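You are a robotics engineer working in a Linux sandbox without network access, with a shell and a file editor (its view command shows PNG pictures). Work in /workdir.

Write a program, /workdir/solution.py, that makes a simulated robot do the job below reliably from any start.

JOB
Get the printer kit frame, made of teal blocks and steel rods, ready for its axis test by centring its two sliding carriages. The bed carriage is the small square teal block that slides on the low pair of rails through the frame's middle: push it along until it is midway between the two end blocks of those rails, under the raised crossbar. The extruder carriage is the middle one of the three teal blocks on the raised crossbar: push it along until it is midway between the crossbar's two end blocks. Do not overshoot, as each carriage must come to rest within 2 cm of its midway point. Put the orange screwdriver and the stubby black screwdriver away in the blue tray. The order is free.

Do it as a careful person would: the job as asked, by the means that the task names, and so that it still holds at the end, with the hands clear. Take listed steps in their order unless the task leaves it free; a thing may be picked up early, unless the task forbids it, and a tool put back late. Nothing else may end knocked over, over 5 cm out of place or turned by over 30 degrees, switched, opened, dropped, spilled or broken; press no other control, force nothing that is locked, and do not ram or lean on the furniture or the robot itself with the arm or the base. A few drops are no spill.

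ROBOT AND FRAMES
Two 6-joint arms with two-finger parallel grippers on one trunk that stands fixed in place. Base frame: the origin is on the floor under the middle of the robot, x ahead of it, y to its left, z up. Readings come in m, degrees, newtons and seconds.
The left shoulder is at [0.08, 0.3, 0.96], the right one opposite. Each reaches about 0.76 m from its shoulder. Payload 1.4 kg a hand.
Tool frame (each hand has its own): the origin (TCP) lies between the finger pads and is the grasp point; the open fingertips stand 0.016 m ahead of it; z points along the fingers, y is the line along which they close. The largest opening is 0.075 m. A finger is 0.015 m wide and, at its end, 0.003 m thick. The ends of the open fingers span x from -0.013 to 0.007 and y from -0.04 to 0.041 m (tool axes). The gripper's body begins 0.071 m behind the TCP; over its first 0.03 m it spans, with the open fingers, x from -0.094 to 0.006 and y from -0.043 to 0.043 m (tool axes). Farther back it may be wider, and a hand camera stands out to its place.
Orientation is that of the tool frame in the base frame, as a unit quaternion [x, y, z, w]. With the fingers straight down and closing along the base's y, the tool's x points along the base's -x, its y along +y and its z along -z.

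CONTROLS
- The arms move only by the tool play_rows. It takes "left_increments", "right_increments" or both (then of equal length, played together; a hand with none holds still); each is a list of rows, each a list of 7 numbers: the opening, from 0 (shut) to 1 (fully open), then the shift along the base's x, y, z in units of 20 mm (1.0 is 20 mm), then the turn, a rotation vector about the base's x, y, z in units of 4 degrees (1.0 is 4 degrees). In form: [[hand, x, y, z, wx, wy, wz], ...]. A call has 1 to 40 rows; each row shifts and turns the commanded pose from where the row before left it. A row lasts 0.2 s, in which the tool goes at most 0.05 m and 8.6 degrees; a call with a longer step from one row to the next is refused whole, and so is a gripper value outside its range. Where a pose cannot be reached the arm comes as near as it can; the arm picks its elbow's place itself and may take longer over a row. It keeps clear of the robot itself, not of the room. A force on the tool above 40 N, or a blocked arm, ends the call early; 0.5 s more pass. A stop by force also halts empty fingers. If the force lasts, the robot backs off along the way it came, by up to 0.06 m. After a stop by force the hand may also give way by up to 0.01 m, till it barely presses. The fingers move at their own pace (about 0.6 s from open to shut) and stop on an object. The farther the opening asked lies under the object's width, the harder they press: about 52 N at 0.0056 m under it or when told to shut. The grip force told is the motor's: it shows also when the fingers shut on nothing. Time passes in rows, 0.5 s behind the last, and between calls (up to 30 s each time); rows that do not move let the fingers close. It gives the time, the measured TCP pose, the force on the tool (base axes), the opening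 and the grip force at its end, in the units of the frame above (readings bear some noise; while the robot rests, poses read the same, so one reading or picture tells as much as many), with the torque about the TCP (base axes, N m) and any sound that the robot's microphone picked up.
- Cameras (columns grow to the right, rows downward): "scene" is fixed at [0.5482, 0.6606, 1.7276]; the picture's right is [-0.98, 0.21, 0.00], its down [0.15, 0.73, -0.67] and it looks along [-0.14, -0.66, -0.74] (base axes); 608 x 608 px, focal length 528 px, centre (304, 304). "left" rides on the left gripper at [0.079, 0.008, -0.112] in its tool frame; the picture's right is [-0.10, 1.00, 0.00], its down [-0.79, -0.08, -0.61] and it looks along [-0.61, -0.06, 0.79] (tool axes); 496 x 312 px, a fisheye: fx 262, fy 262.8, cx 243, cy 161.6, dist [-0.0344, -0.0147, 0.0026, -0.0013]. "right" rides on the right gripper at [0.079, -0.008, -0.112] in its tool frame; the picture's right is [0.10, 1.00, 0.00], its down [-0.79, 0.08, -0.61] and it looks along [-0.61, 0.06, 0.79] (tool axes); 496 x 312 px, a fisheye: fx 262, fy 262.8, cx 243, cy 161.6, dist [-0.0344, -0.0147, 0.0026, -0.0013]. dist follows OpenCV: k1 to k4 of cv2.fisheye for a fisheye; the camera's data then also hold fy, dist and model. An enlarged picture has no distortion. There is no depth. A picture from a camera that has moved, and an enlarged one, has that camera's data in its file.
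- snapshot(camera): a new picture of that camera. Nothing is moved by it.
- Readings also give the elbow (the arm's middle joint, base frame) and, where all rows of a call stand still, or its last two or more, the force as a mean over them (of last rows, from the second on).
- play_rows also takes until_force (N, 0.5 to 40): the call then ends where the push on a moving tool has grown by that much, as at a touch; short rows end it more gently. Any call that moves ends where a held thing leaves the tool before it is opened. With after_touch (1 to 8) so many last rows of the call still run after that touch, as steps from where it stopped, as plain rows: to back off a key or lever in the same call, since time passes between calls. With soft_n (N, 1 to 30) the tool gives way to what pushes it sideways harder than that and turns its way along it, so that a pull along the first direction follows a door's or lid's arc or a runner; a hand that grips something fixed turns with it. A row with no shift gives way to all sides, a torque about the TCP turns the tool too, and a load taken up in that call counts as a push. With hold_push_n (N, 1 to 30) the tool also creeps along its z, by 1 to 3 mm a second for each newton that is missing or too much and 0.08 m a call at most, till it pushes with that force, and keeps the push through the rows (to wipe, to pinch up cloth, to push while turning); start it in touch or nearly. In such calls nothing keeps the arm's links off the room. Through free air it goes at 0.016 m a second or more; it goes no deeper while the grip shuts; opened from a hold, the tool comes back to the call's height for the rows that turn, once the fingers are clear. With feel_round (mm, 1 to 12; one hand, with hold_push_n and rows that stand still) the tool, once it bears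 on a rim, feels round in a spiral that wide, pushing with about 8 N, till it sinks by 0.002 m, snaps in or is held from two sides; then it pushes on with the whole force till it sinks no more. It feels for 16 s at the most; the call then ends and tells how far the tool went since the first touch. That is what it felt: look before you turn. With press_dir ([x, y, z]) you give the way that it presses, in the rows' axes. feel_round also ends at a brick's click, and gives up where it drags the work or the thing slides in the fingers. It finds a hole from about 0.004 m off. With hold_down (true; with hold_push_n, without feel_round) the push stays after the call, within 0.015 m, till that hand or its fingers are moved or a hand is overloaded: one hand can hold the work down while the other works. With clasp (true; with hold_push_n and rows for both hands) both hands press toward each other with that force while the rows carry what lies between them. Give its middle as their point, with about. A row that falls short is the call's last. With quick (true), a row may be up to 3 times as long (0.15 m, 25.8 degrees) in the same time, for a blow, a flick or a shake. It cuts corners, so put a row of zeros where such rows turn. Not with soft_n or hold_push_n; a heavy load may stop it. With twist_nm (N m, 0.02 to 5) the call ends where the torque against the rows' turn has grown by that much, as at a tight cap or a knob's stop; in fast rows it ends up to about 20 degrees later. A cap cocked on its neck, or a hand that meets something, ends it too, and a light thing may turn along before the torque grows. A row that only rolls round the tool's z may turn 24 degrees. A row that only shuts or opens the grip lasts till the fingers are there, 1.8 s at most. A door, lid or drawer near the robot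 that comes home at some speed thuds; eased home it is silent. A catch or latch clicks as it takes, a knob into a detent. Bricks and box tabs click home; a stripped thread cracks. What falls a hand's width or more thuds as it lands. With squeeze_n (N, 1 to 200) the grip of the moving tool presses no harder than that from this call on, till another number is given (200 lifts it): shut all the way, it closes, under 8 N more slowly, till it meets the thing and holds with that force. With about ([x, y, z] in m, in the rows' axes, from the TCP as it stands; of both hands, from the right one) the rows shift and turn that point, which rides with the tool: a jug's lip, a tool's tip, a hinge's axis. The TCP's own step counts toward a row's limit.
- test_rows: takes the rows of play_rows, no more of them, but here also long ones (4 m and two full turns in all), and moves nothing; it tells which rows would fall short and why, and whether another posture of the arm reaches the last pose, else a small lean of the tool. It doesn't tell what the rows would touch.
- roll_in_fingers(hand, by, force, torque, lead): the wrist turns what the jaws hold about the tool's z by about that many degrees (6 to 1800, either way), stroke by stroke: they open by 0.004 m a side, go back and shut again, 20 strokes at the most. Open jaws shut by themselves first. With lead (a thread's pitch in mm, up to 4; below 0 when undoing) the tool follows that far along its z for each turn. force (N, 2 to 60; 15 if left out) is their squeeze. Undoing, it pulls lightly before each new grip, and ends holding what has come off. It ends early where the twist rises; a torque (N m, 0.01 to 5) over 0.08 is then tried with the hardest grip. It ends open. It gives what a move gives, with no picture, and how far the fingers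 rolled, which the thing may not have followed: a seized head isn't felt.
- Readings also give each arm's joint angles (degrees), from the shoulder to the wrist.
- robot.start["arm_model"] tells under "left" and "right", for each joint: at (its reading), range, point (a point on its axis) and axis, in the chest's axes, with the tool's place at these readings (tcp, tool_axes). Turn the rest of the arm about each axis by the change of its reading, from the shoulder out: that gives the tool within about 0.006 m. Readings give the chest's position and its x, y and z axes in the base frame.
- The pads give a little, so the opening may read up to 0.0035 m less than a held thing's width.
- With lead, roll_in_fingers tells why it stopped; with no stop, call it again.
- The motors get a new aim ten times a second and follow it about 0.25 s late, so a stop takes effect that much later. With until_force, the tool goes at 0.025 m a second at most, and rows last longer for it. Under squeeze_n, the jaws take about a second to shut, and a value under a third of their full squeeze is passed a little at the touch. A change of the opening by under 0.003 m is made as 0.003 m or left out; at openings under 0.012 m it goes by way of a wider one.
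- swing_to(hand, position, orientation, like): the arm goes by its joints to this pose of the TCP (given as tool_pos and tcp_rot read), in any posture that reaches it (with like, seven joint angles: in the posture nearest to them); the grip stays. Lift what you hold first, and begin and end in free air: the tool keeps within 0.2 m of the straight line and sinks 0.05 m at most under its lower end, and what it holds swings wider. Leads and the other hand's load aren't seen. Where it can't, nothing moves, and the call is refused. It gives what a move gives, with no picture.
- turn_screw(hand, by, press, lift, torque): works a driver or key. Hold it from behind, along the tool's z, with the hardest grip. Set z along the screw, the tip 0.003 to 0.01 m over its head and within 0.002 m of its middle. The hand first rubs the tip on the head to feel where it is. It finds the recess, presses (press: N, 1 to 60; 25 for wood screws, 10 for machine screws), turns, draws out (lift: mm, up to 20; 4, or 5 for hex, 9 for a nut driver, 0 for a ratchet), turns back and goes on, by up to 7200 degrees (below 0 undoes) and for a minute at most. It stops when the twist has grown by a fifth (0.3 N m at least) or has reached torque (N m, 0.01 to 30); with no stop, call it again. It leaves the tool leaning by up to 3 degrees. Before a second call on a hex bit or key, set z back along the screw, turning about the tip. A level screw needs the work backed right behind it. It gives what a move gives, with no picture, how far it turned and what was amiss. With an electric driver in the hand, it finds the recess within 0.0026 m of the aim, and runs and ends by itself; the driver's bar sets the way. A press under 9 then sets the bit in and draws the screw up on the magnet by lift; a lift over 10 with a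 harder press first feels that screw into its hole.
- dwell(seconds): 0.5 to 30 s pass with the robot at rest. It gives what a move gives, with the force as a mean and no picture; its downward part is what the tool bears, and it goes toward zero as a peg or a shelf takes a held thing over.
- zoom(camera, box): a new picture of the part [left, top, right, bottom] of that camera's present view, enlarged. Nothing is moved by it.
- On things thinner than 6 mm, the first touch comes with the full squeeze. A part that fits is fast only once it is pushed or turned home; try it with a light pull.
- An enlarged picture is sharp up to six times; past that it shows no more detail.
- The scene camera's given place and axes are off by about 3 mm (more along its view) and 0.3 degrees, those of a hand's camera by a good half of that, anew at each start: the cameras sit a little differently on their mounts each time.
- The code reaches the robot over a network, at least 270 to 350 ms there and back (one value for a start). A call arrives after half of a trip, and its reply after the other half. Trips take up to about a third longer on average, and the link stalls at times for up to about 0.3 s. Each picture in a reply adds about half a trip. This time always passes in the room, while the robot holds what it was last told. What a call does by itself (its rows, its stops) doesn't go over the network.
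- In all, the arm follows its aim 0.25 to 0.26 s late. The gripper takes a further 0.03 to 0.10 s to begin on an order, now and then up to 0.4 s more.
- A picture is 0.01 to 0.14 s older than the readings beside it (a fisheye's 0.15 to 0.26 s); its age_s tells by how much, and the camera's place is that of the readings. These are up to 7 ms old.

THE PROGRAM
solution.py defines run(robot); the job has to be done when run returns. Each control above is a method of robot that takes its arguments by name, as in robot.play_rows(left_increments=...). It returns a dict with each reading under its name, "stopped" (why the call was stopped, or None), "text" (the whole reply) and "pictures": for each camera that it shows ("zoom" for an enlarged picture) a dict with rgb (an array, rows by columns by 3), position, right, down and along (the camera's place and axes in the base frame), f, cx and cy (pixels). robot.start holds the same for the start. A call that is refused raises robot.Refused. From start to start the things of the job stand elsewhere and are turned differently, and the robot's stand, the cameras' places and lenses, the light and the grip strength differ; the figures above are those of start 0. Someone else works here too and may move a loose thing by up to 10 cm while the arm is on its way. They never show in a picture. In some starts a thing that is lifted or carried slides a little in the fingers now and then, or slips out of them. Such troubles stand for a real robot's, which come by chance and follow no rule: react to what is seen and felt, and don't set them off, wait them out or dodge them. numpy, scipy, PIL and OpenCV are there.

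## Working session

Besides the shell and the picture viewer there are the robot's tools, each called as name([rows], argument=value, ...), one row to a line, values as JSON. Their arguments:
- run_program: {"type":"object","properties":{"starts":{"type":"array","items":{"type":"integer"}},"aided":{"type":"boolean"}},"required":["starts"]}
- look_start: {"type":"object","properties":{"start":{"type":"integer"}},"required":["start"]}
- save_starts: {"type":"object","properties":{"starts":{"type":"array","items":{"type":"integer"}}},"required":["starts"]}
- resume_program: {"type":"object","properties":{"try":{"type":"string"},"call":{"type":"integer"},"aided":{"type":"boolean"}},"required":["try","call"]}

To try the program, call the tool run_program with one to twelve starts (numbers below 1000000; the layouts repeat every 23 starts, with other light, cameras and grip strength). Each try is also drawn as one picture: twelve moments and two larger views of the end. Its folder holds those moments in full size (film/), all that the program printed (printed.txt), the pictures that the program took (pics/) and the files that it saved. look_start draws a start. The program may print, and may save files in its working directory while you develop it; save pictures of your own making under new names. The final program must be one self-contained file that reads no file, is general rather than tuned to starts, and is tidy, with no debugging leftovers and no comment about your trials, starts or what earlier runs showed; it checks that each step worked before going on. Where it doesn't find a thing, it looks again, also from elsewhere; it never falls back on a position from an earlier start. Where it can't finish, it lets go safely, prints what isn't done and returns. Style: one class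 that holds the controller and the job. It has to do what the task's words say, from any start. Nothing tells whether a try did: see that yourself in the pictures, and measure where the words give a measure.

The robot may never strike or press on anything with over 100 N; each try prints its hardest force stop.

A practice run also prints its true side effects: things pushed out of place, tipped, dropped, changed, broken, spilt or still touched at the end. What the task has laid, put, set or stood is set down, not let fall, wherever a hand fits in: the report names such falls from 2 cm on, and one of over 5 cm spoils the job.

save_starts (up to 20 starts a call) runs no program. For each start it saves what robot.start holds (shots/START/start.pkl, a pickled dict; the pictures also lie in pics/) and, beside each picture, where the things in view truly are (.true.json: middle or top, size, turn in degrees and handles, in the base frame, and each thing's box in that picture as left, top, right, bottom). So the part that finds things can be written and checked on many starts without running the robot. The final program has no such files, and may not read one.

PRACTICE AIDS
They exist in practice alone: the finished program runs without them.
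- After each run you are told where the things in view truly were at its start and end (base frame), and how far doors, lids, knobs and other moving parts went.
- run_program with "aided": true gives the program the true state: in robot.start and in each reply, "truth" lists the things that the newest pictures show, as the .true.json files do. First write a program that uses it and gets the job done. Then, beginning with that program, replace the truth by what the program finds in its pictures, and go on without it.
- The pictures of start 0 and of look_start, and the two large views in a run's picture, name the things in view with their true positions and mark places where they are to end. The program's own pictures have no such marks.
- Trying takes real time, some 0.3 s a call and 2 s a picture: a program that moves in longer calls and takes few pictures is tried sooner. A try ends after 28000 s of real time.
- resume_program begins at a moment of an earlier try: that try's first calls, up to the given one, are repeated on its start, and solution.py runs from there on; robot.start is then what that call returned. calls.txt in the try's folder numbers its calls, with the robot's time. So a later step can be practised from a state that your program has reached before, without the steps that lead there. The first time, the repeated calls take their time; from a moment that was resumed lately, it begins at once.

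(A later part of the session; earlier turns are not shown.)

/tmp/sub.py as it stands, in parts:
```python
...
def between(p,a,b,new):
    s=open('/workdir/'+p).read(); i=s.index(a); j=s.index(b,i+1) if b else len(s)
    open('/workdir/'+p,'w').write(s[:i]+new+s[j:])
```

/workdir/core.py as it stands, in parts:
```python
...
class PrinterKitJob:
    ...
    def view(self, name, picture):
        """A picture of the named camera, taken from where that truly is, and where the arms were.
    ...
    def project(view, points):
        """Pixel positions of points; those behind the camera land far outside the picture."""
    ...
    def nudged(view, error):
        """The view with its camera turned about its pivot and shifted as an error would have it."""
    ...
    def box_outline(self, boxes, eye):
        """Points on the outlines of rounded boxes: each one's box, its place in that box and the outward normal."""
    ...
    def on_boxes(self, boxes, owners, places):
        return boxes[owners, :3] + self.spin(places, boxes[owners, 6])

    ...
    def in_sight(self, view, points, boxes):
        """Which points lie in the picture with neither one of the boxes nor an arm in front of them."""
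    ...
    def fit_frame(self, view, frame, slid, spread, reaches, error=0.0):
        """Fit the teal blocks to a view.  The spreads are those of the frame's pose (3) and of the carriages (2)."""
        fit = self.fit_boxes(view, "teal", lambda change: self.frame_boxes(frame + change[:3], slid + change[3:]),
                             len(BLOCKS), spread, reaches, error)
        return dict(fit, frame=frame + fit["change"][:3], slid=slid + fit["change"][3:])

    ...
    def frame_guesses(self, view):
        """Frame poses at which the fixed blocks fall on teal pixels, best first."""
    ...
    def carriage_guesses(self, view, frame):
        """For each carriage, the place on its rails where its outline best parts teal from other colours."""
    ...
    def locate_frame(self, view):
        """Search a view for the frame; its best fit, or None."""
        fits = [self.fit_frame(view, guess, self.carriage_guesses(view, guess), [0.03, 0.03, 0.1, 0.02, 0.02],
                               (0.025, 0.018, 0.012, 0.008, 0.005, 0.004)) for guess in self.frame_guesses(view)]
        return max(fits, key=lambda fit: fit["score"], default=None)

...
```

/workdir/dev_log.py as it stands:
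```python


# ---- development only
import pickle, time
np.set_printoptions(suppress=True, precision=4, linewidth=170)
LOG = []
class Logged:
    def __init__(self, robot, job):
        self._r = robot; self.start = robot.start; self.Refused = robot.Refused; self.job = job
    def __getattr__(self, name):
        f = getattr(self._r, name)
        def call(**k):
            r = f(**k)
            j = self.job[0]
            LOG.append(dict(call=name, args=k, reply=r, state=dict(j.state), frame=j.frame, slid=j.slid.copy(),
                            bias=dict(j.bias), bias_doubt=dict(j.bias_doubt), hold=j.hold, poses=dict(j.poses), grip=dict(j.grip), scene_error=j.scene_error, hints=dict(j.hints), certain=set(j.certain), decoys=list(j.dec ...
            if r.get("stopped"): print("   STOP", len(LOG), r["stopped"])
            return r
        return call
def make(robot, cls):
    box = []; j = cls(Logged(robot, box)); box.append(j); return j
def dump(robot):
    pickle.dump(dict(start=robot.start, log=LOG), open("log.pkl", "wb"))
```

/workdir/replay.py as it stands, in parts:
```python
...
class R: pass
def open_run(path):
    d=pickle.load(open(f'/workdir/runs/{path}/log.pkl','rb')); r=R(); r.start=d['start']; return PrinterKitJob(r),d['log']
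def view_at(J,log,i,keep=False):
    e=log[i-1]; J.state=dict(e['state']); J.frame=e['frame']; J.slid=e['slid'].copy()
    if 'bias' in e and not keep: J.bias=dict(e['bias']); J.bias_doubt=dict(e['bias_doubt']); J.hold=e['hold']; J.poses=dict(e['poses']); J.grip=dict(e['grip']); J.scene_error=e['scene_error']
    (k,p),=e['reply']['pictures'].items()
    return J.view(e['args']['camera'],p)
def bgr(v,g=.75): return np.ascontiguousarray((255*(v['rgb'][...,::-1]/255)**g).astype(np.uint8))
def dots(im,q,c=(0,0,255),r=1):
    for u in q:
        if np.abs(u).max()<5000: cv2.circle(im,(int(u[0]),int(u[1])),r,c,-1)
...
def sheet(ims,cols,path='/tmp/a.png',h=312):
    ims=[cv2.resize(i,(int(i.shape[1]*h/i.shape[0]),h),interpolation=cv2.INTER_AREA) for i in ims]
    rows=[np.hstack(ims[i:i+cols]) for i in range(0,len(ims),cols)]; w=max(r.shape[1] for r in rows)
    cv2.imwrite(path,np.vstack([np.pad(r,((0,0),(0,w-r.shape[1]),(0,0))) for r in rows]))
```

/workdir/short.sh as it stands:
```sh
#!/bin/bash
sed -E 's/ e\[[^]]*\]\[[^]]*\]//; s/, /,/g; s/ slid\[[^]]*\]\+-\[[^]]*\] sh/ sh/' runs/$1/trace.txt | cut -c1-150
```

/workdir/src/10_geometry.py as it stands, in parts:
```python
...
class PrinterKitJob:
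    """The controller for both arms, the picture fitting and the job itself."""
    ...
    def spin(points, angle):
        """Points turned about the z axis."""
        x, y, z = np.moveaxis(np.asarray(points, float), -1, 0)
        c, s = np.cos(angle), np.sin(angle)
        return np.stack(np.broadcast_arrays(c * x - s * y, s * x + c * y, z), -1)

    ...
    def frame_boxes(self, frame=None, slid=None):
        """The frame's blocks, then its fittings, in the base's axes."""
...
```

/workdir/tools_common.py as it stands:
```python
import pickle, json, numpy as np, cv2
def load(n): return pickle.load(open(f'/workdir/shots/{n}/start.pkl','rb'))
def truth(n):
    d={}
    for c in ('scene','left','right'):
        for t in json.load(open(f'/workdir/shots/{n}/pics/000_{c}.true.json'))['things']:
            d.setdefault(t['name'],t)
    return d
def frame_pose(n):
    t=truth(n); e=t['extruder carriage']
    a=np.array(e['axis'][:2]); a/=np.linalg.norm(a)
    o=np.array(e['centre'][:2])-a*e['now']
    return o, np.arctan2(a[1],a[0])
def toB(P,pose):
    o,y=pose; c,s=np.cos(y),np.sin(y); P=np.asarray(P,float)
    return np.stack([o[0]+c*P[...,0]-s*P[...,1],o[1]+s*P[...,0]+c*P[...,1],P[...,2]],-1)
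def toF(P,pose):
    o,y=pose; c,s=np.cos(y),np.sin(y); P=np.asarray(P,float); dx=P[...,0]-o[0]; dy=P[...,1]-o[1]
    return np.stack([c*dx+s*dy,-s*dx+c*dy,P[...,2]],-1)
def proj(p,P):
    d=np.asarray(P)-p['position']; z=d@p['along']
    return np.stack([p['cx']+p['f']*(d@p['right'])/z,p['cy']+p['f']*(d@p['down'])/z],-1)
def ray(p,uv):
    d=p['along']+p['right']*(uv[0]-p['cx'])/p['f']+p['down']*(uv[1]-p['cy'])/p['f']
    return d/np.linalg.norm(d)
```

```bash
cd /workdir; export OMP_NUM_THREADS=1; cat > /tmp/f1.py <<'E'
import sys; sys.path.insert(0,'/workdir')
from replay import *
J,log=open_run('017_start71'); ims=[]
for i in (1,2,3,4):
    e=log[i-1]; J.state=dict(e['state']); (k,p),=e['reply']['pictures'].items(); v=J.view(e['args']['camera'],p)
    f=J.locate_frame(v); print(k,f and (f['frame'],f['slid'],f['met'],f['due']),[g.round(2) for g in J.frame_guesses(v)])
    if i in (1,4):
        ims.append(bgr(v)); ims.append(cv2.cvtColor((v['teal']*255).astype(np.uint8),cv2.COLOR_GRAY2BGR))
sheet(ims,2,h=500)
E
python3 /tmp/f1.py;  ./short.sh 017_start77 | sed -n '/PUT_AWAY stubby/,$p' | grep -v -E "glide|travel" | head -70 | cut -c1-120
```

```text
scene (array([ 0.502, -0.516,  0.003]), array([0.096, 0.079]), np.int64(110), 370) [array([ 0.5 , -0.53,  0.  ]), array([ 0.55, -0.55,  3.09]), array([ 0.46, -0.58,  5.97]), array([ 0.55, -0.53,  4.66])]
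scene (array([ 0.502, -0.517,  0.002]), array([0.097, 0.081]), np.int64(107), 369) [array([ 0.5 , -0.53,  0.  ]), array([ 0.55, -0.55,  3.09]), array([ 0.46, -0.58,  5.97]), array([ 0.55, -0.53,  4.66])]
left (array([ 0.77 , -0.94 ,  0.495]), array([-0.125, -0.11 ]), np.int64(22), 45) [array([ 0.64, -0.69,  1.88]), array([ 0.77, -0.94,  0.47]), array([ 0.53, -0.32,  5.45]), array([ 0.85, -0.99,  3.61]), array([ 0.55, -0.36,  3.87])]
right (array([ 0.486, -0.559,  1.592]), array([ 0.083, -0.11 ]), np.int64(24), 104) [array([ 0.4 , -0.17,  5.6 ]), array([ 0.62, -0.51,  3.46]), array([ 0.47, -0.57,  1.57]), array([ 0.11, -0.56,  2.98]), array([ 0.05, -0.58,  1.52])]
 95 PUT_AWAY stubby black screwdriver t 187
 95 SEARCH blue tray t 187
 99 tray s [213,160] [211,155,45] 0.81 [0,0,1]
 99 SEARCH stubby black screwdriver t 200
101 tool s dark [350,60] 0.14 [224,176,216] 0.36
102 tool s dark [590,260] 0.14 [546,363,316] 0.51
103 tool s dark [410,-160] 0.14 [496,-239,122] 0.39
104 tool s dark [350,280] 0.14 [396,304,48] 0.42
105 tool s dark [550,-320] 0.14 [496,-239,122] 0.39
106 tool s dark [170,-160] 0.14 [120,-58,210] 0.22
108 sight r 97/172 d0.8[0,-3,2] sd[1,1,1] sh[-6,-9,-1] tw[-1.2,-0.1,1.9]
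108 tool r dark [550,-240] 0.14 [528,-210,313] 0.79
108 GRASP stubby black screwdriver right [-0.16  0.1  -0.98] -1.0 [-2,-1,6] 13 0.6 [0. 0. 1.] stopover None cpu 1.4
109 grip r 0.6 45 0.0
111 sight r 27/32 d0.2[0,1,-1] sd[2,2,2] sh[-5,-9,1] tw[-0.6,1.1,1.9]
111 tool r dark [528,-210] 0.02 [526,-209,315] 0.8
113 sight r 31/31 d0.0[1,1,0] sd[2,1,2] sh[-3,-7,0] tw[-0.6,1.0,1.9]
113 tool r dark [526,-209] 0.02 [527,-209,314] 0.78
116 sight r 28/28 d0.1[0,1,-1] sd[2,1,2] sh[-3,-7,0] tw[-0.5,1.0,2.0]
116 tool r dark [527,-209] 0.02 [528,-209,314] 0.79
118   touch r [3,0,-6] z 758 F [-1,1,5] 2.8 
119 grip r 0.39 29 0.3
120   touch r [0,0,0] z 757 F [3,-2,5] 1.9 
121 grip r 0.0 26 49.6
123 CARRY [202,125,763]
124 UNFINISHED the right arm was stopped on its way (stopped in row 12 (right hand): the held thing left the tool; the c
124   sweep r 48 zmax 864 open 0 t 253
124 UNFINISHED it would not stay in the fingers
125 grip r 0.44 33 0.1
126 SEARCH stubby black screwdriver t 256
129 tool s dark [410,-60] 0.14 [385,-66,94] 0.5
130 tool s dark [350,-120] 0.14 [386,-65,94] 0.51
131 tool s dark [350,100] 0.14 [388,-41,71] 0.45
133 sight r 85/123 d0.3[-1,-1,3] sd[1,1,2] sh[-8,-9,1] tw[-0.9,-0.1,1.8]
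133 tool r dark [410,-80] 0.14 [422,-66,133] 0.54
135 sight r 59/61 d0.4[4,2,-2] sd[1,1,2] sh[-4,-10,-2] tw[0.2,-0.7,2.0]
135 tool r dark [430,-40] 0.14 [390,97,104] 0.47
137 sight r 111/186 d0.7[-13,2,1] sd[2,2,2] sh[-15,-6,0] tw[0.3,0.1,2.0]
137 tool r dark [330,-20] 0.14 [382,-64,307] 0.48
139 sight r 91/121 d1.1[11,-2,-3] sd[1,1,2] sh[-7,-7,-5] tw[0.4,-1.0,2.5]
139 tool r dark [510,-180] 0.14 [398,-66,156] 0.49
142 sight l 132/139 d0.5[1,1,1] sd[1,1,1] sh[-7,-3,1] tw[1.6,-2.5,3.7]
142 tool l dark [490,20] 0.14 [572,54,342] 0.46
145 sight r 89/126 d0.3[1,0,1] sd[1,1,2] sh[-5,-8,-4] tw[0.6,-0.6,2.6]
145 tool r dark [430,-280] 0.14 [303,-255,176] 0.38
149 sight l 179/220 d0.6[3,0,1] sd[1,1,1] sh[0,0,2] tw[-2.3,-2.3,4.0]
149 tool l dark [490,160] 0.14 [623,245,51] 0.42
152 sight r 108/142 d0.3[-1,3,0] sd[1,1,2] sh[-5,-4,-4] tw[-0.5,0.6,2.7]
152 tool r dark [330,-180] 0.14 [393,-59,336] 0.55
154 sight r 72/109 d0.4[-1,2,0] sd[1,1,1] sh[-5,-2,-4] tw[-1.0,-0.4,2.5]
154 tool r dark [590,-340] 0.14 [570,-308,148] 0.41
157 sight l 130/190 d0.0[-3,-1,-1] sd[1,1,1] sh[-10,-6,1] tw[3.2,0.9,3.0]
157 tool l dark [510,-20] 0.14 [600,-58,93] 0.49
159 sight l 37/45 d0.4[-1,-4,1] sd[2,1,2] sh[-10,-3,5] tw[3.0,1.3,3.9]
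159 tool l dark [590,300] 0.14 [646,255,335] 0.67
159 UNFINISHED the stubby black screwdriver was not found
161 gauge s 0 True [-1,0] -> [-1,0] 160/178 d0.0[0,0,1] sd[2,2,2] slid[-1,0]+-[1.3,1.3]
162 gauge s 1 True [-1,0] -> [-1,0] 139/157 d0.0[0,-1,1] sd[2,2,2] slid[-1,0]+-[1.3,1.3]
162 PUT_AWAY orange screwdriver t 417
162 SEARCH blue tray t 417
164 tray s [211,155] [211,155,45] 0.81 [0,0,1]
164 SEARCH orange screwdriver t 417
166 tool s orange [189,157] 0.02 [186,159,6] 0.84
166 PUT_AWAY stubby black screwdriver t 417
166 SEARCH blue tray t 417
168 tray s [211,155] [211,155,45] 0.81 [0,0,1]
168 SEARCH stubby black screwdriver t 417
170 tool s dark [410,-60] 0.14 [386,-66,95] 0.51
171 tool s dark [350,-120] 0.14 [385,-65,94] 0.5
172 tool s dark [350,100] 0.14 [388,-44,71] 0.47
```

View /tmp/a.png

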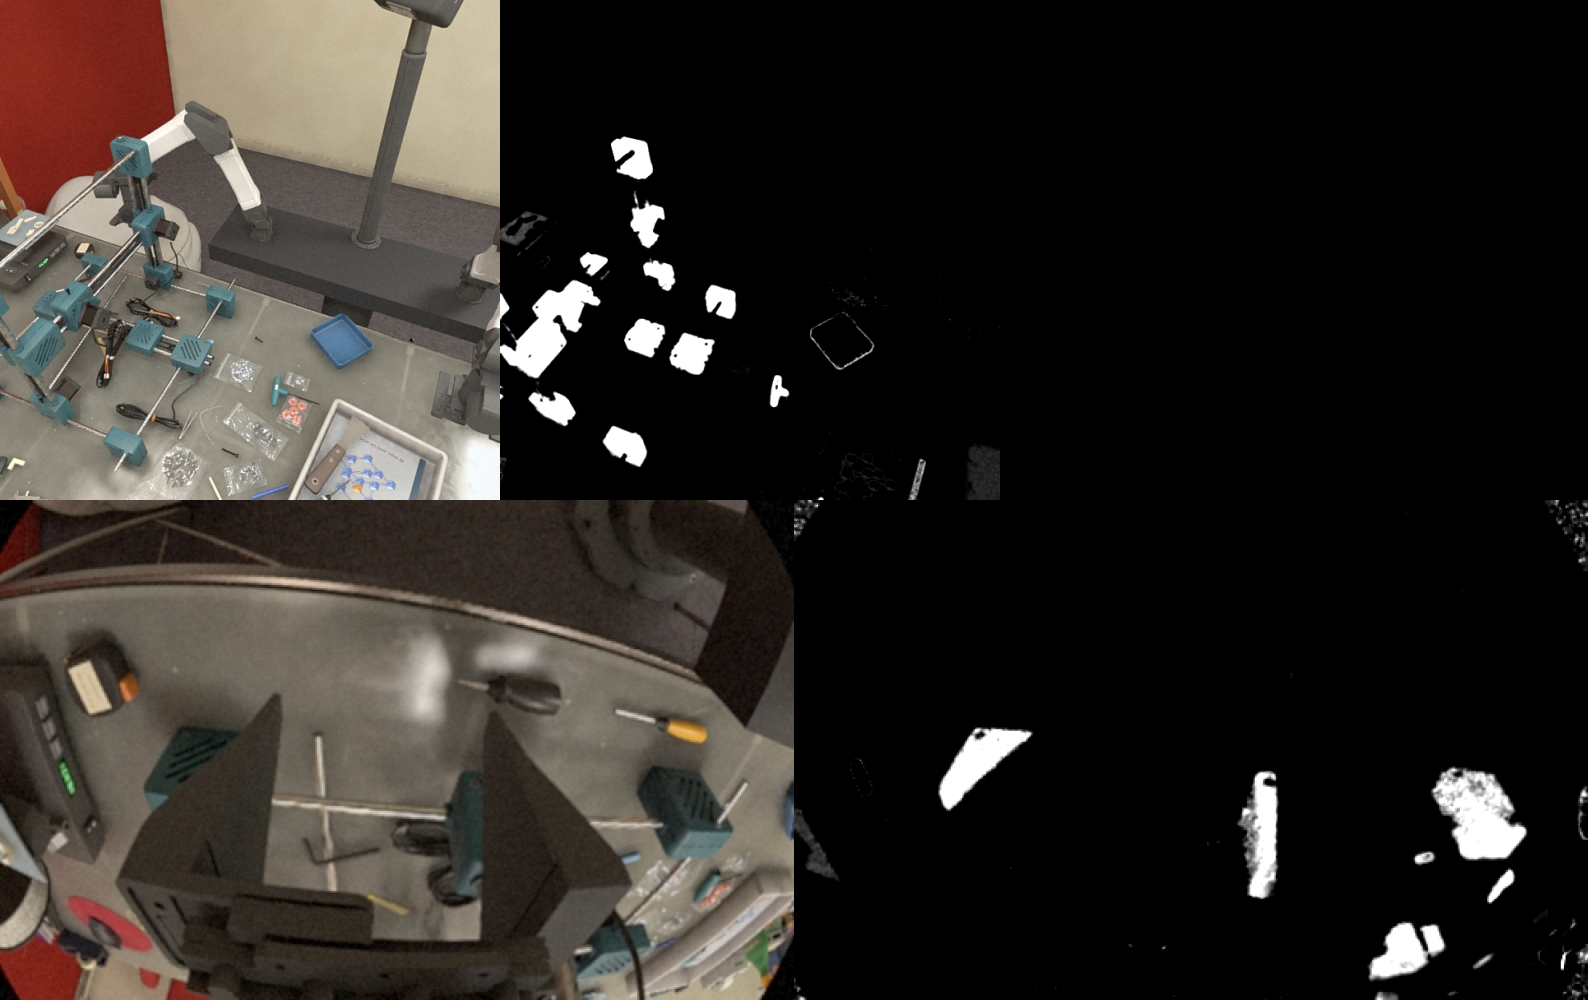

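```bash
cd /workdir; export OMP_NUM_THREADS=1; cat > /tmp/f1.py <<'E'
import sys; sys.path.insert(0,'/workdir')
from replay import *
J,log=open_run('017_start71'); ims=[]
e=log[0]; J.state=dict(e['state']); (k,p),=e['reply']['pictures'].items(); v=J.view('scene',p); print({k:p[k] for k in p if k!='rgb'})
f=J.locate_frame(v); J.frame=f['frame']; J.slid=f['slid']; print(f['error'],f['spread'])
v2=J.nudged(v,f['error']); v2['rgb']=v['rgb']
im=cv2.resize(bgr(v),None,fx=2,fy=2,interpolation=cv2.INTER_CUBIC); b=J.frame_boxes(); o,pp,n=J.box_outline(b[:14],v2['eye']); P=J.on_boxes(b,o,pp); kk=J.in_sight(v2,J.on_boxes(b,o,pp+.003*n),b)
dots(im,2*J.project(v2,P[kk])); cv2.imwrite('/tmp/a.png',im[280:1160,:660])
g=J.frame_guesses(v)[0]; print(g,J.carriage_guesses(v,g))
for rs in ((.025,),(.025,.018),(.025,.018,.012),(.025,.018,.012,.008)):
    f=J.fit_frame(v,g,J.carriage_guesses(v,g),[0.03, 0.03, 0.1, 0.02, 0.02],rs); print(f['frame'],f['slid'],f['error'],f['met'],f['due'])
E
python3 /tmp/f1.py
```

```text
{'position': array([0.963, 0.054, 1.737]), 'right': array([-0.399,  0.917,  0.   ]), 'down': array([ 0.642,  0.279, -0.714]), 'along': array([-0.655, -0.285, -0.7  ]), 'f': 514.8, 'cx': 304.0, 'cy': 304.0, 'age_s': 0.072}
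[-0.002  0.001  0.    -0.    -0.     0.001] [0.005 0.005 0.006 0.002 0.003]
[ 0.5  -0.53  0.  ] [0.111 0.074]
[ 0.502 -0.519  0.003] [0.1   0.077] [-0.001  0.001  0.    -0.    -0.     0.001] 79 359
[ 0.502 -0.511  0.005] [0.092 0.081] [-0.001  0.001  0.    -0.    -0.     0.001] 88 369
[ 0.502 -0.512  0.003] [0.092 0.083] [-0.002  0.001  0.    -0.    -0.     0.001] 97 372
[ 0.502 -0.515  0.002] [0.095 0.081] [-0.002  0.001  0.    -0.    -0.     0.001] 103 372
```

View /tmp/a.png

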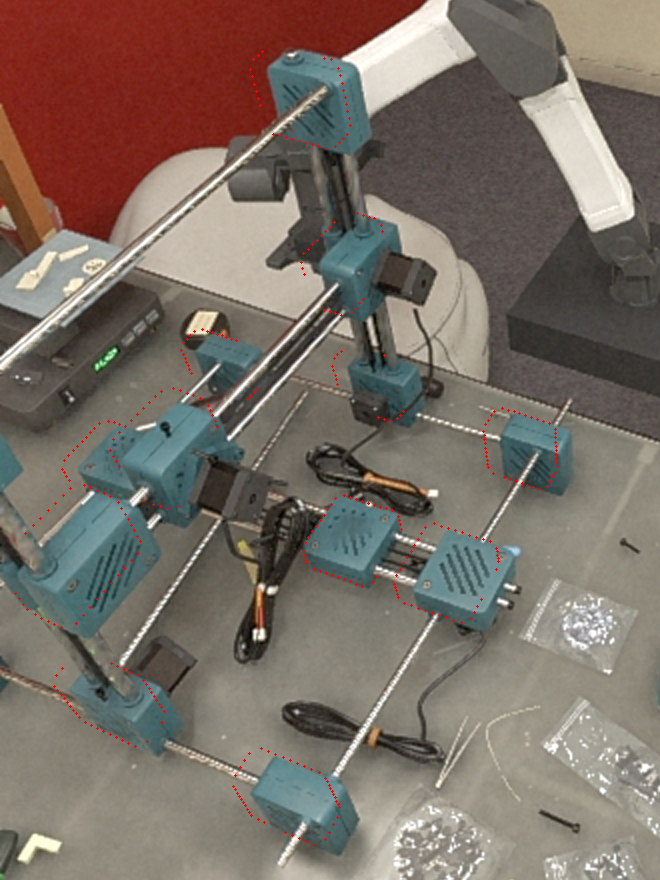

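```bash
cd /workdir; export OMP_NUM_THREADS=1; python3 - <<'E'
import sys; sys.path.insert(0,'/tmp')
from sub import *
between('src/40_vision.py','    def locate_frame(self, view):','    def rough_errors','''    def locate_frame(self, view):
        """Search a view for the frame: fit it from each guess, then from round the best; the best fit, or None."""
        def fit_from(guess):
            return self.fit_frame(view, guess, self.carriage_guesses(view, guess), [0.03, 0.03, 0.1, 0.02, 0.02],
                                  (0.045, 0.035, 0.025, 0.018, 0.012, 0.008, 0.005, 0.004))

        fits = [fit_from(guess) for guess in self.frame_guesses(view)]
        if not fits:
            return None
        best = max(fits, key=lambda fit: fit["score"])["frame"]
        fits += [fit_from(best + [x, y, 0]) for x, y in itertools.product((-0.02, 0, 0.02), repeat=2)]
        return max(fits, key=lambda fit: fit["score"])

''')
E
./build.sh dev_log.py dev_trace.py; cat > /tmp/f2.py <<'E'
import sys,glob,time; sys.path.insert(0,'/workdir')
from replay import *
ps=sorted(glob.glob('shots/*/start.pkl'))+sorted(glob.glob('runs/01[2357]*/log.pkl'))
ps=ps[int(sys.argv[1])::2]; out=[]
for p in ps:
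    d=pickle.load(open(p,'rb')); st=d['start'] if 'log' in d else d; r=R(); r.start=st; J=PrinterKitJob(r); t=time.process_time()
    v=J.view('scene',st['pictures']['scene']); f=J.locate_frame(v)
    out.append((round(f['met']/f['due'],2),p.split('/')[1],int(f['due']),(f['slid']*1000).round().tolist(),round(time.process_time()-t,1)))
out.sort(); print(out[:5], np.median([o[0] for o in out])); print(np.percentile([o[3] for o in out],[0,50,100],axis=0))
E
(python3 /tmp/f2.py 0 > /tmp/o0.txt &) ; python3 /tmp/f2.py 1; sleep 8; cat /tmp/o0.txt
```

```text
[(np.float64(0.74), '22', 365, [75.0, 88.0], 2.9), (np.float64(0.79), '11', 318, [75.0, 87.0], 3.0), (np.float64(0.79), '5', 341, [77.0, 88.0], 2.3), (np.float64(0.85), '31', 376, [74.0, 90.0], 2.8), (np.float64(0.88), '17', 454, [74.0, 89.0], 2.4)] 0.93
[[74. 87.]
 [75. 89.]
 [77. 90.]]
[(np.float64(0.72), '10', 341, [76.0, 83.0], 2.7), (np.float64(0.77), '012_start42', 336, [76.0, 89.0], 2.8), (np.float64(0.77), '015_start42', 336, [76.0, 89.0], 2.9), (np.float64(0.81), '017_start88', 232, [76.0, 88.0], 2.8), (np.float64(0.89), '14', 390, [74.0, 89.0], 2.5)] 0.94
[[74. 83.]
 [75. 89.]
 [76. 90.]]
```

```bash
cd /workdir; export OMP_NUM_THREADS=1; cat > /tmp/f3.py <<'E'
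import sys; sys.path.insert(0,'/workdir')
from replay import *
J,log=open_run('017_start77'); ims=[]
for i in (129,133,137,152):
    v=view_at(J,log,i); im=bgr(v); c=J.project(v,np.array([.394,-.056,.778])).astype(int); s=110 if v['name']!='scene' else 150
    im=np.pad(im,((s,s),(s,s),(0,0)))[c[1]:c[1]+2*s,c[0]:c[0]+2*s]; ims.append(cv2.resize(im,(400,400),interpolation=cv2.INTER_CUBIC))
sheet(ims,4,h=380); print(J.spin(np.array([.394,-.056,.778])-np.r_[J.frame[:2],0],-J.frame[2]))
e=log[123]; print(e['reply']['right_tool_pos'], J.spin(np.array(e['reply']['right_tool_pos'])-np.r_[J.frame[:2],0],-J.frame[2]))
E
python3 /tmp/f3.py; ./short.sh 017_start77 | sed -n '/^172/,$p' | grep -v -E "glide|travel|sight" | cut -c1-100 | head -24
```

```text
[-0.259  0.175  0.778]
[0.4118, -0.0539, 0.8686] [-0.245  0.164  0.869]
172 tool s dark [350,100] 0.14 [388,-44,71] 0.47
174 tool r dark [410,-80] 0.14 [389,-50,238] 0.63
174 GRASP stubby black screwdriver left [ 0.16  0.58 -0.8 ] -1.0 [42,-4,5] 2 0.33 [-0.16 -0.58  0.8 
176 grip l 0.33 24 0.0
179 tool l dark [389,-50] 0.02 [390,-68,291] 0.56
179 tool l dark [389,-50] 0.14 [390,-68,291] 0.56
179 UNFINISHED it kept being found elsewhere
179 GRASP stubby black screwdriver left [ 0.16  0.49 -0.86] -1.0 [42,-3,5] 2 0.33 [-0.16 -0.49  0.86
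180 grip l 0.33 24 0.0
182 tool l dark [390,-68] 0.02 [382,-66,310] 0.49
182 tool l dark [390,-68] 0.14 [382,-66,310] 0.49
182 UNFINISHED it lies too near other things
182 GRASP stubby black screwdriver left [ 0.31  0.29 -0.9 ] -1.0 [41,-2,5] 2 0.33 [-0.31 -0.29  0.9 
183 grip l 0.33 24 0.1
185 tool l dark [382,-66] 0.02 [395,-59,338] 0.53
185 tool l dark [382,-66] 0.14 [395,-59,338] 0.53
185 UNFINISHED it kept being found elsewhere
185 GRASP stubby black screwdriver left [ 0.45  0.36 -0.81] -0.9 [40,-2,5] 2 0.22 [-0.45 -0.36  0.81
186 grip l 0.22 16 0.1
188 tool l dark [395,-59] 0.02 [394,-57,353] 0.48
188 tool l dark [395,-59] 0.14 [395,-57,355] 0.48
188 UNFINISHED it lies too near other things
188 UNFINISHED neither hand can take it from where it lies
188 UNFINISHED neither hand can take it from where it lies
```

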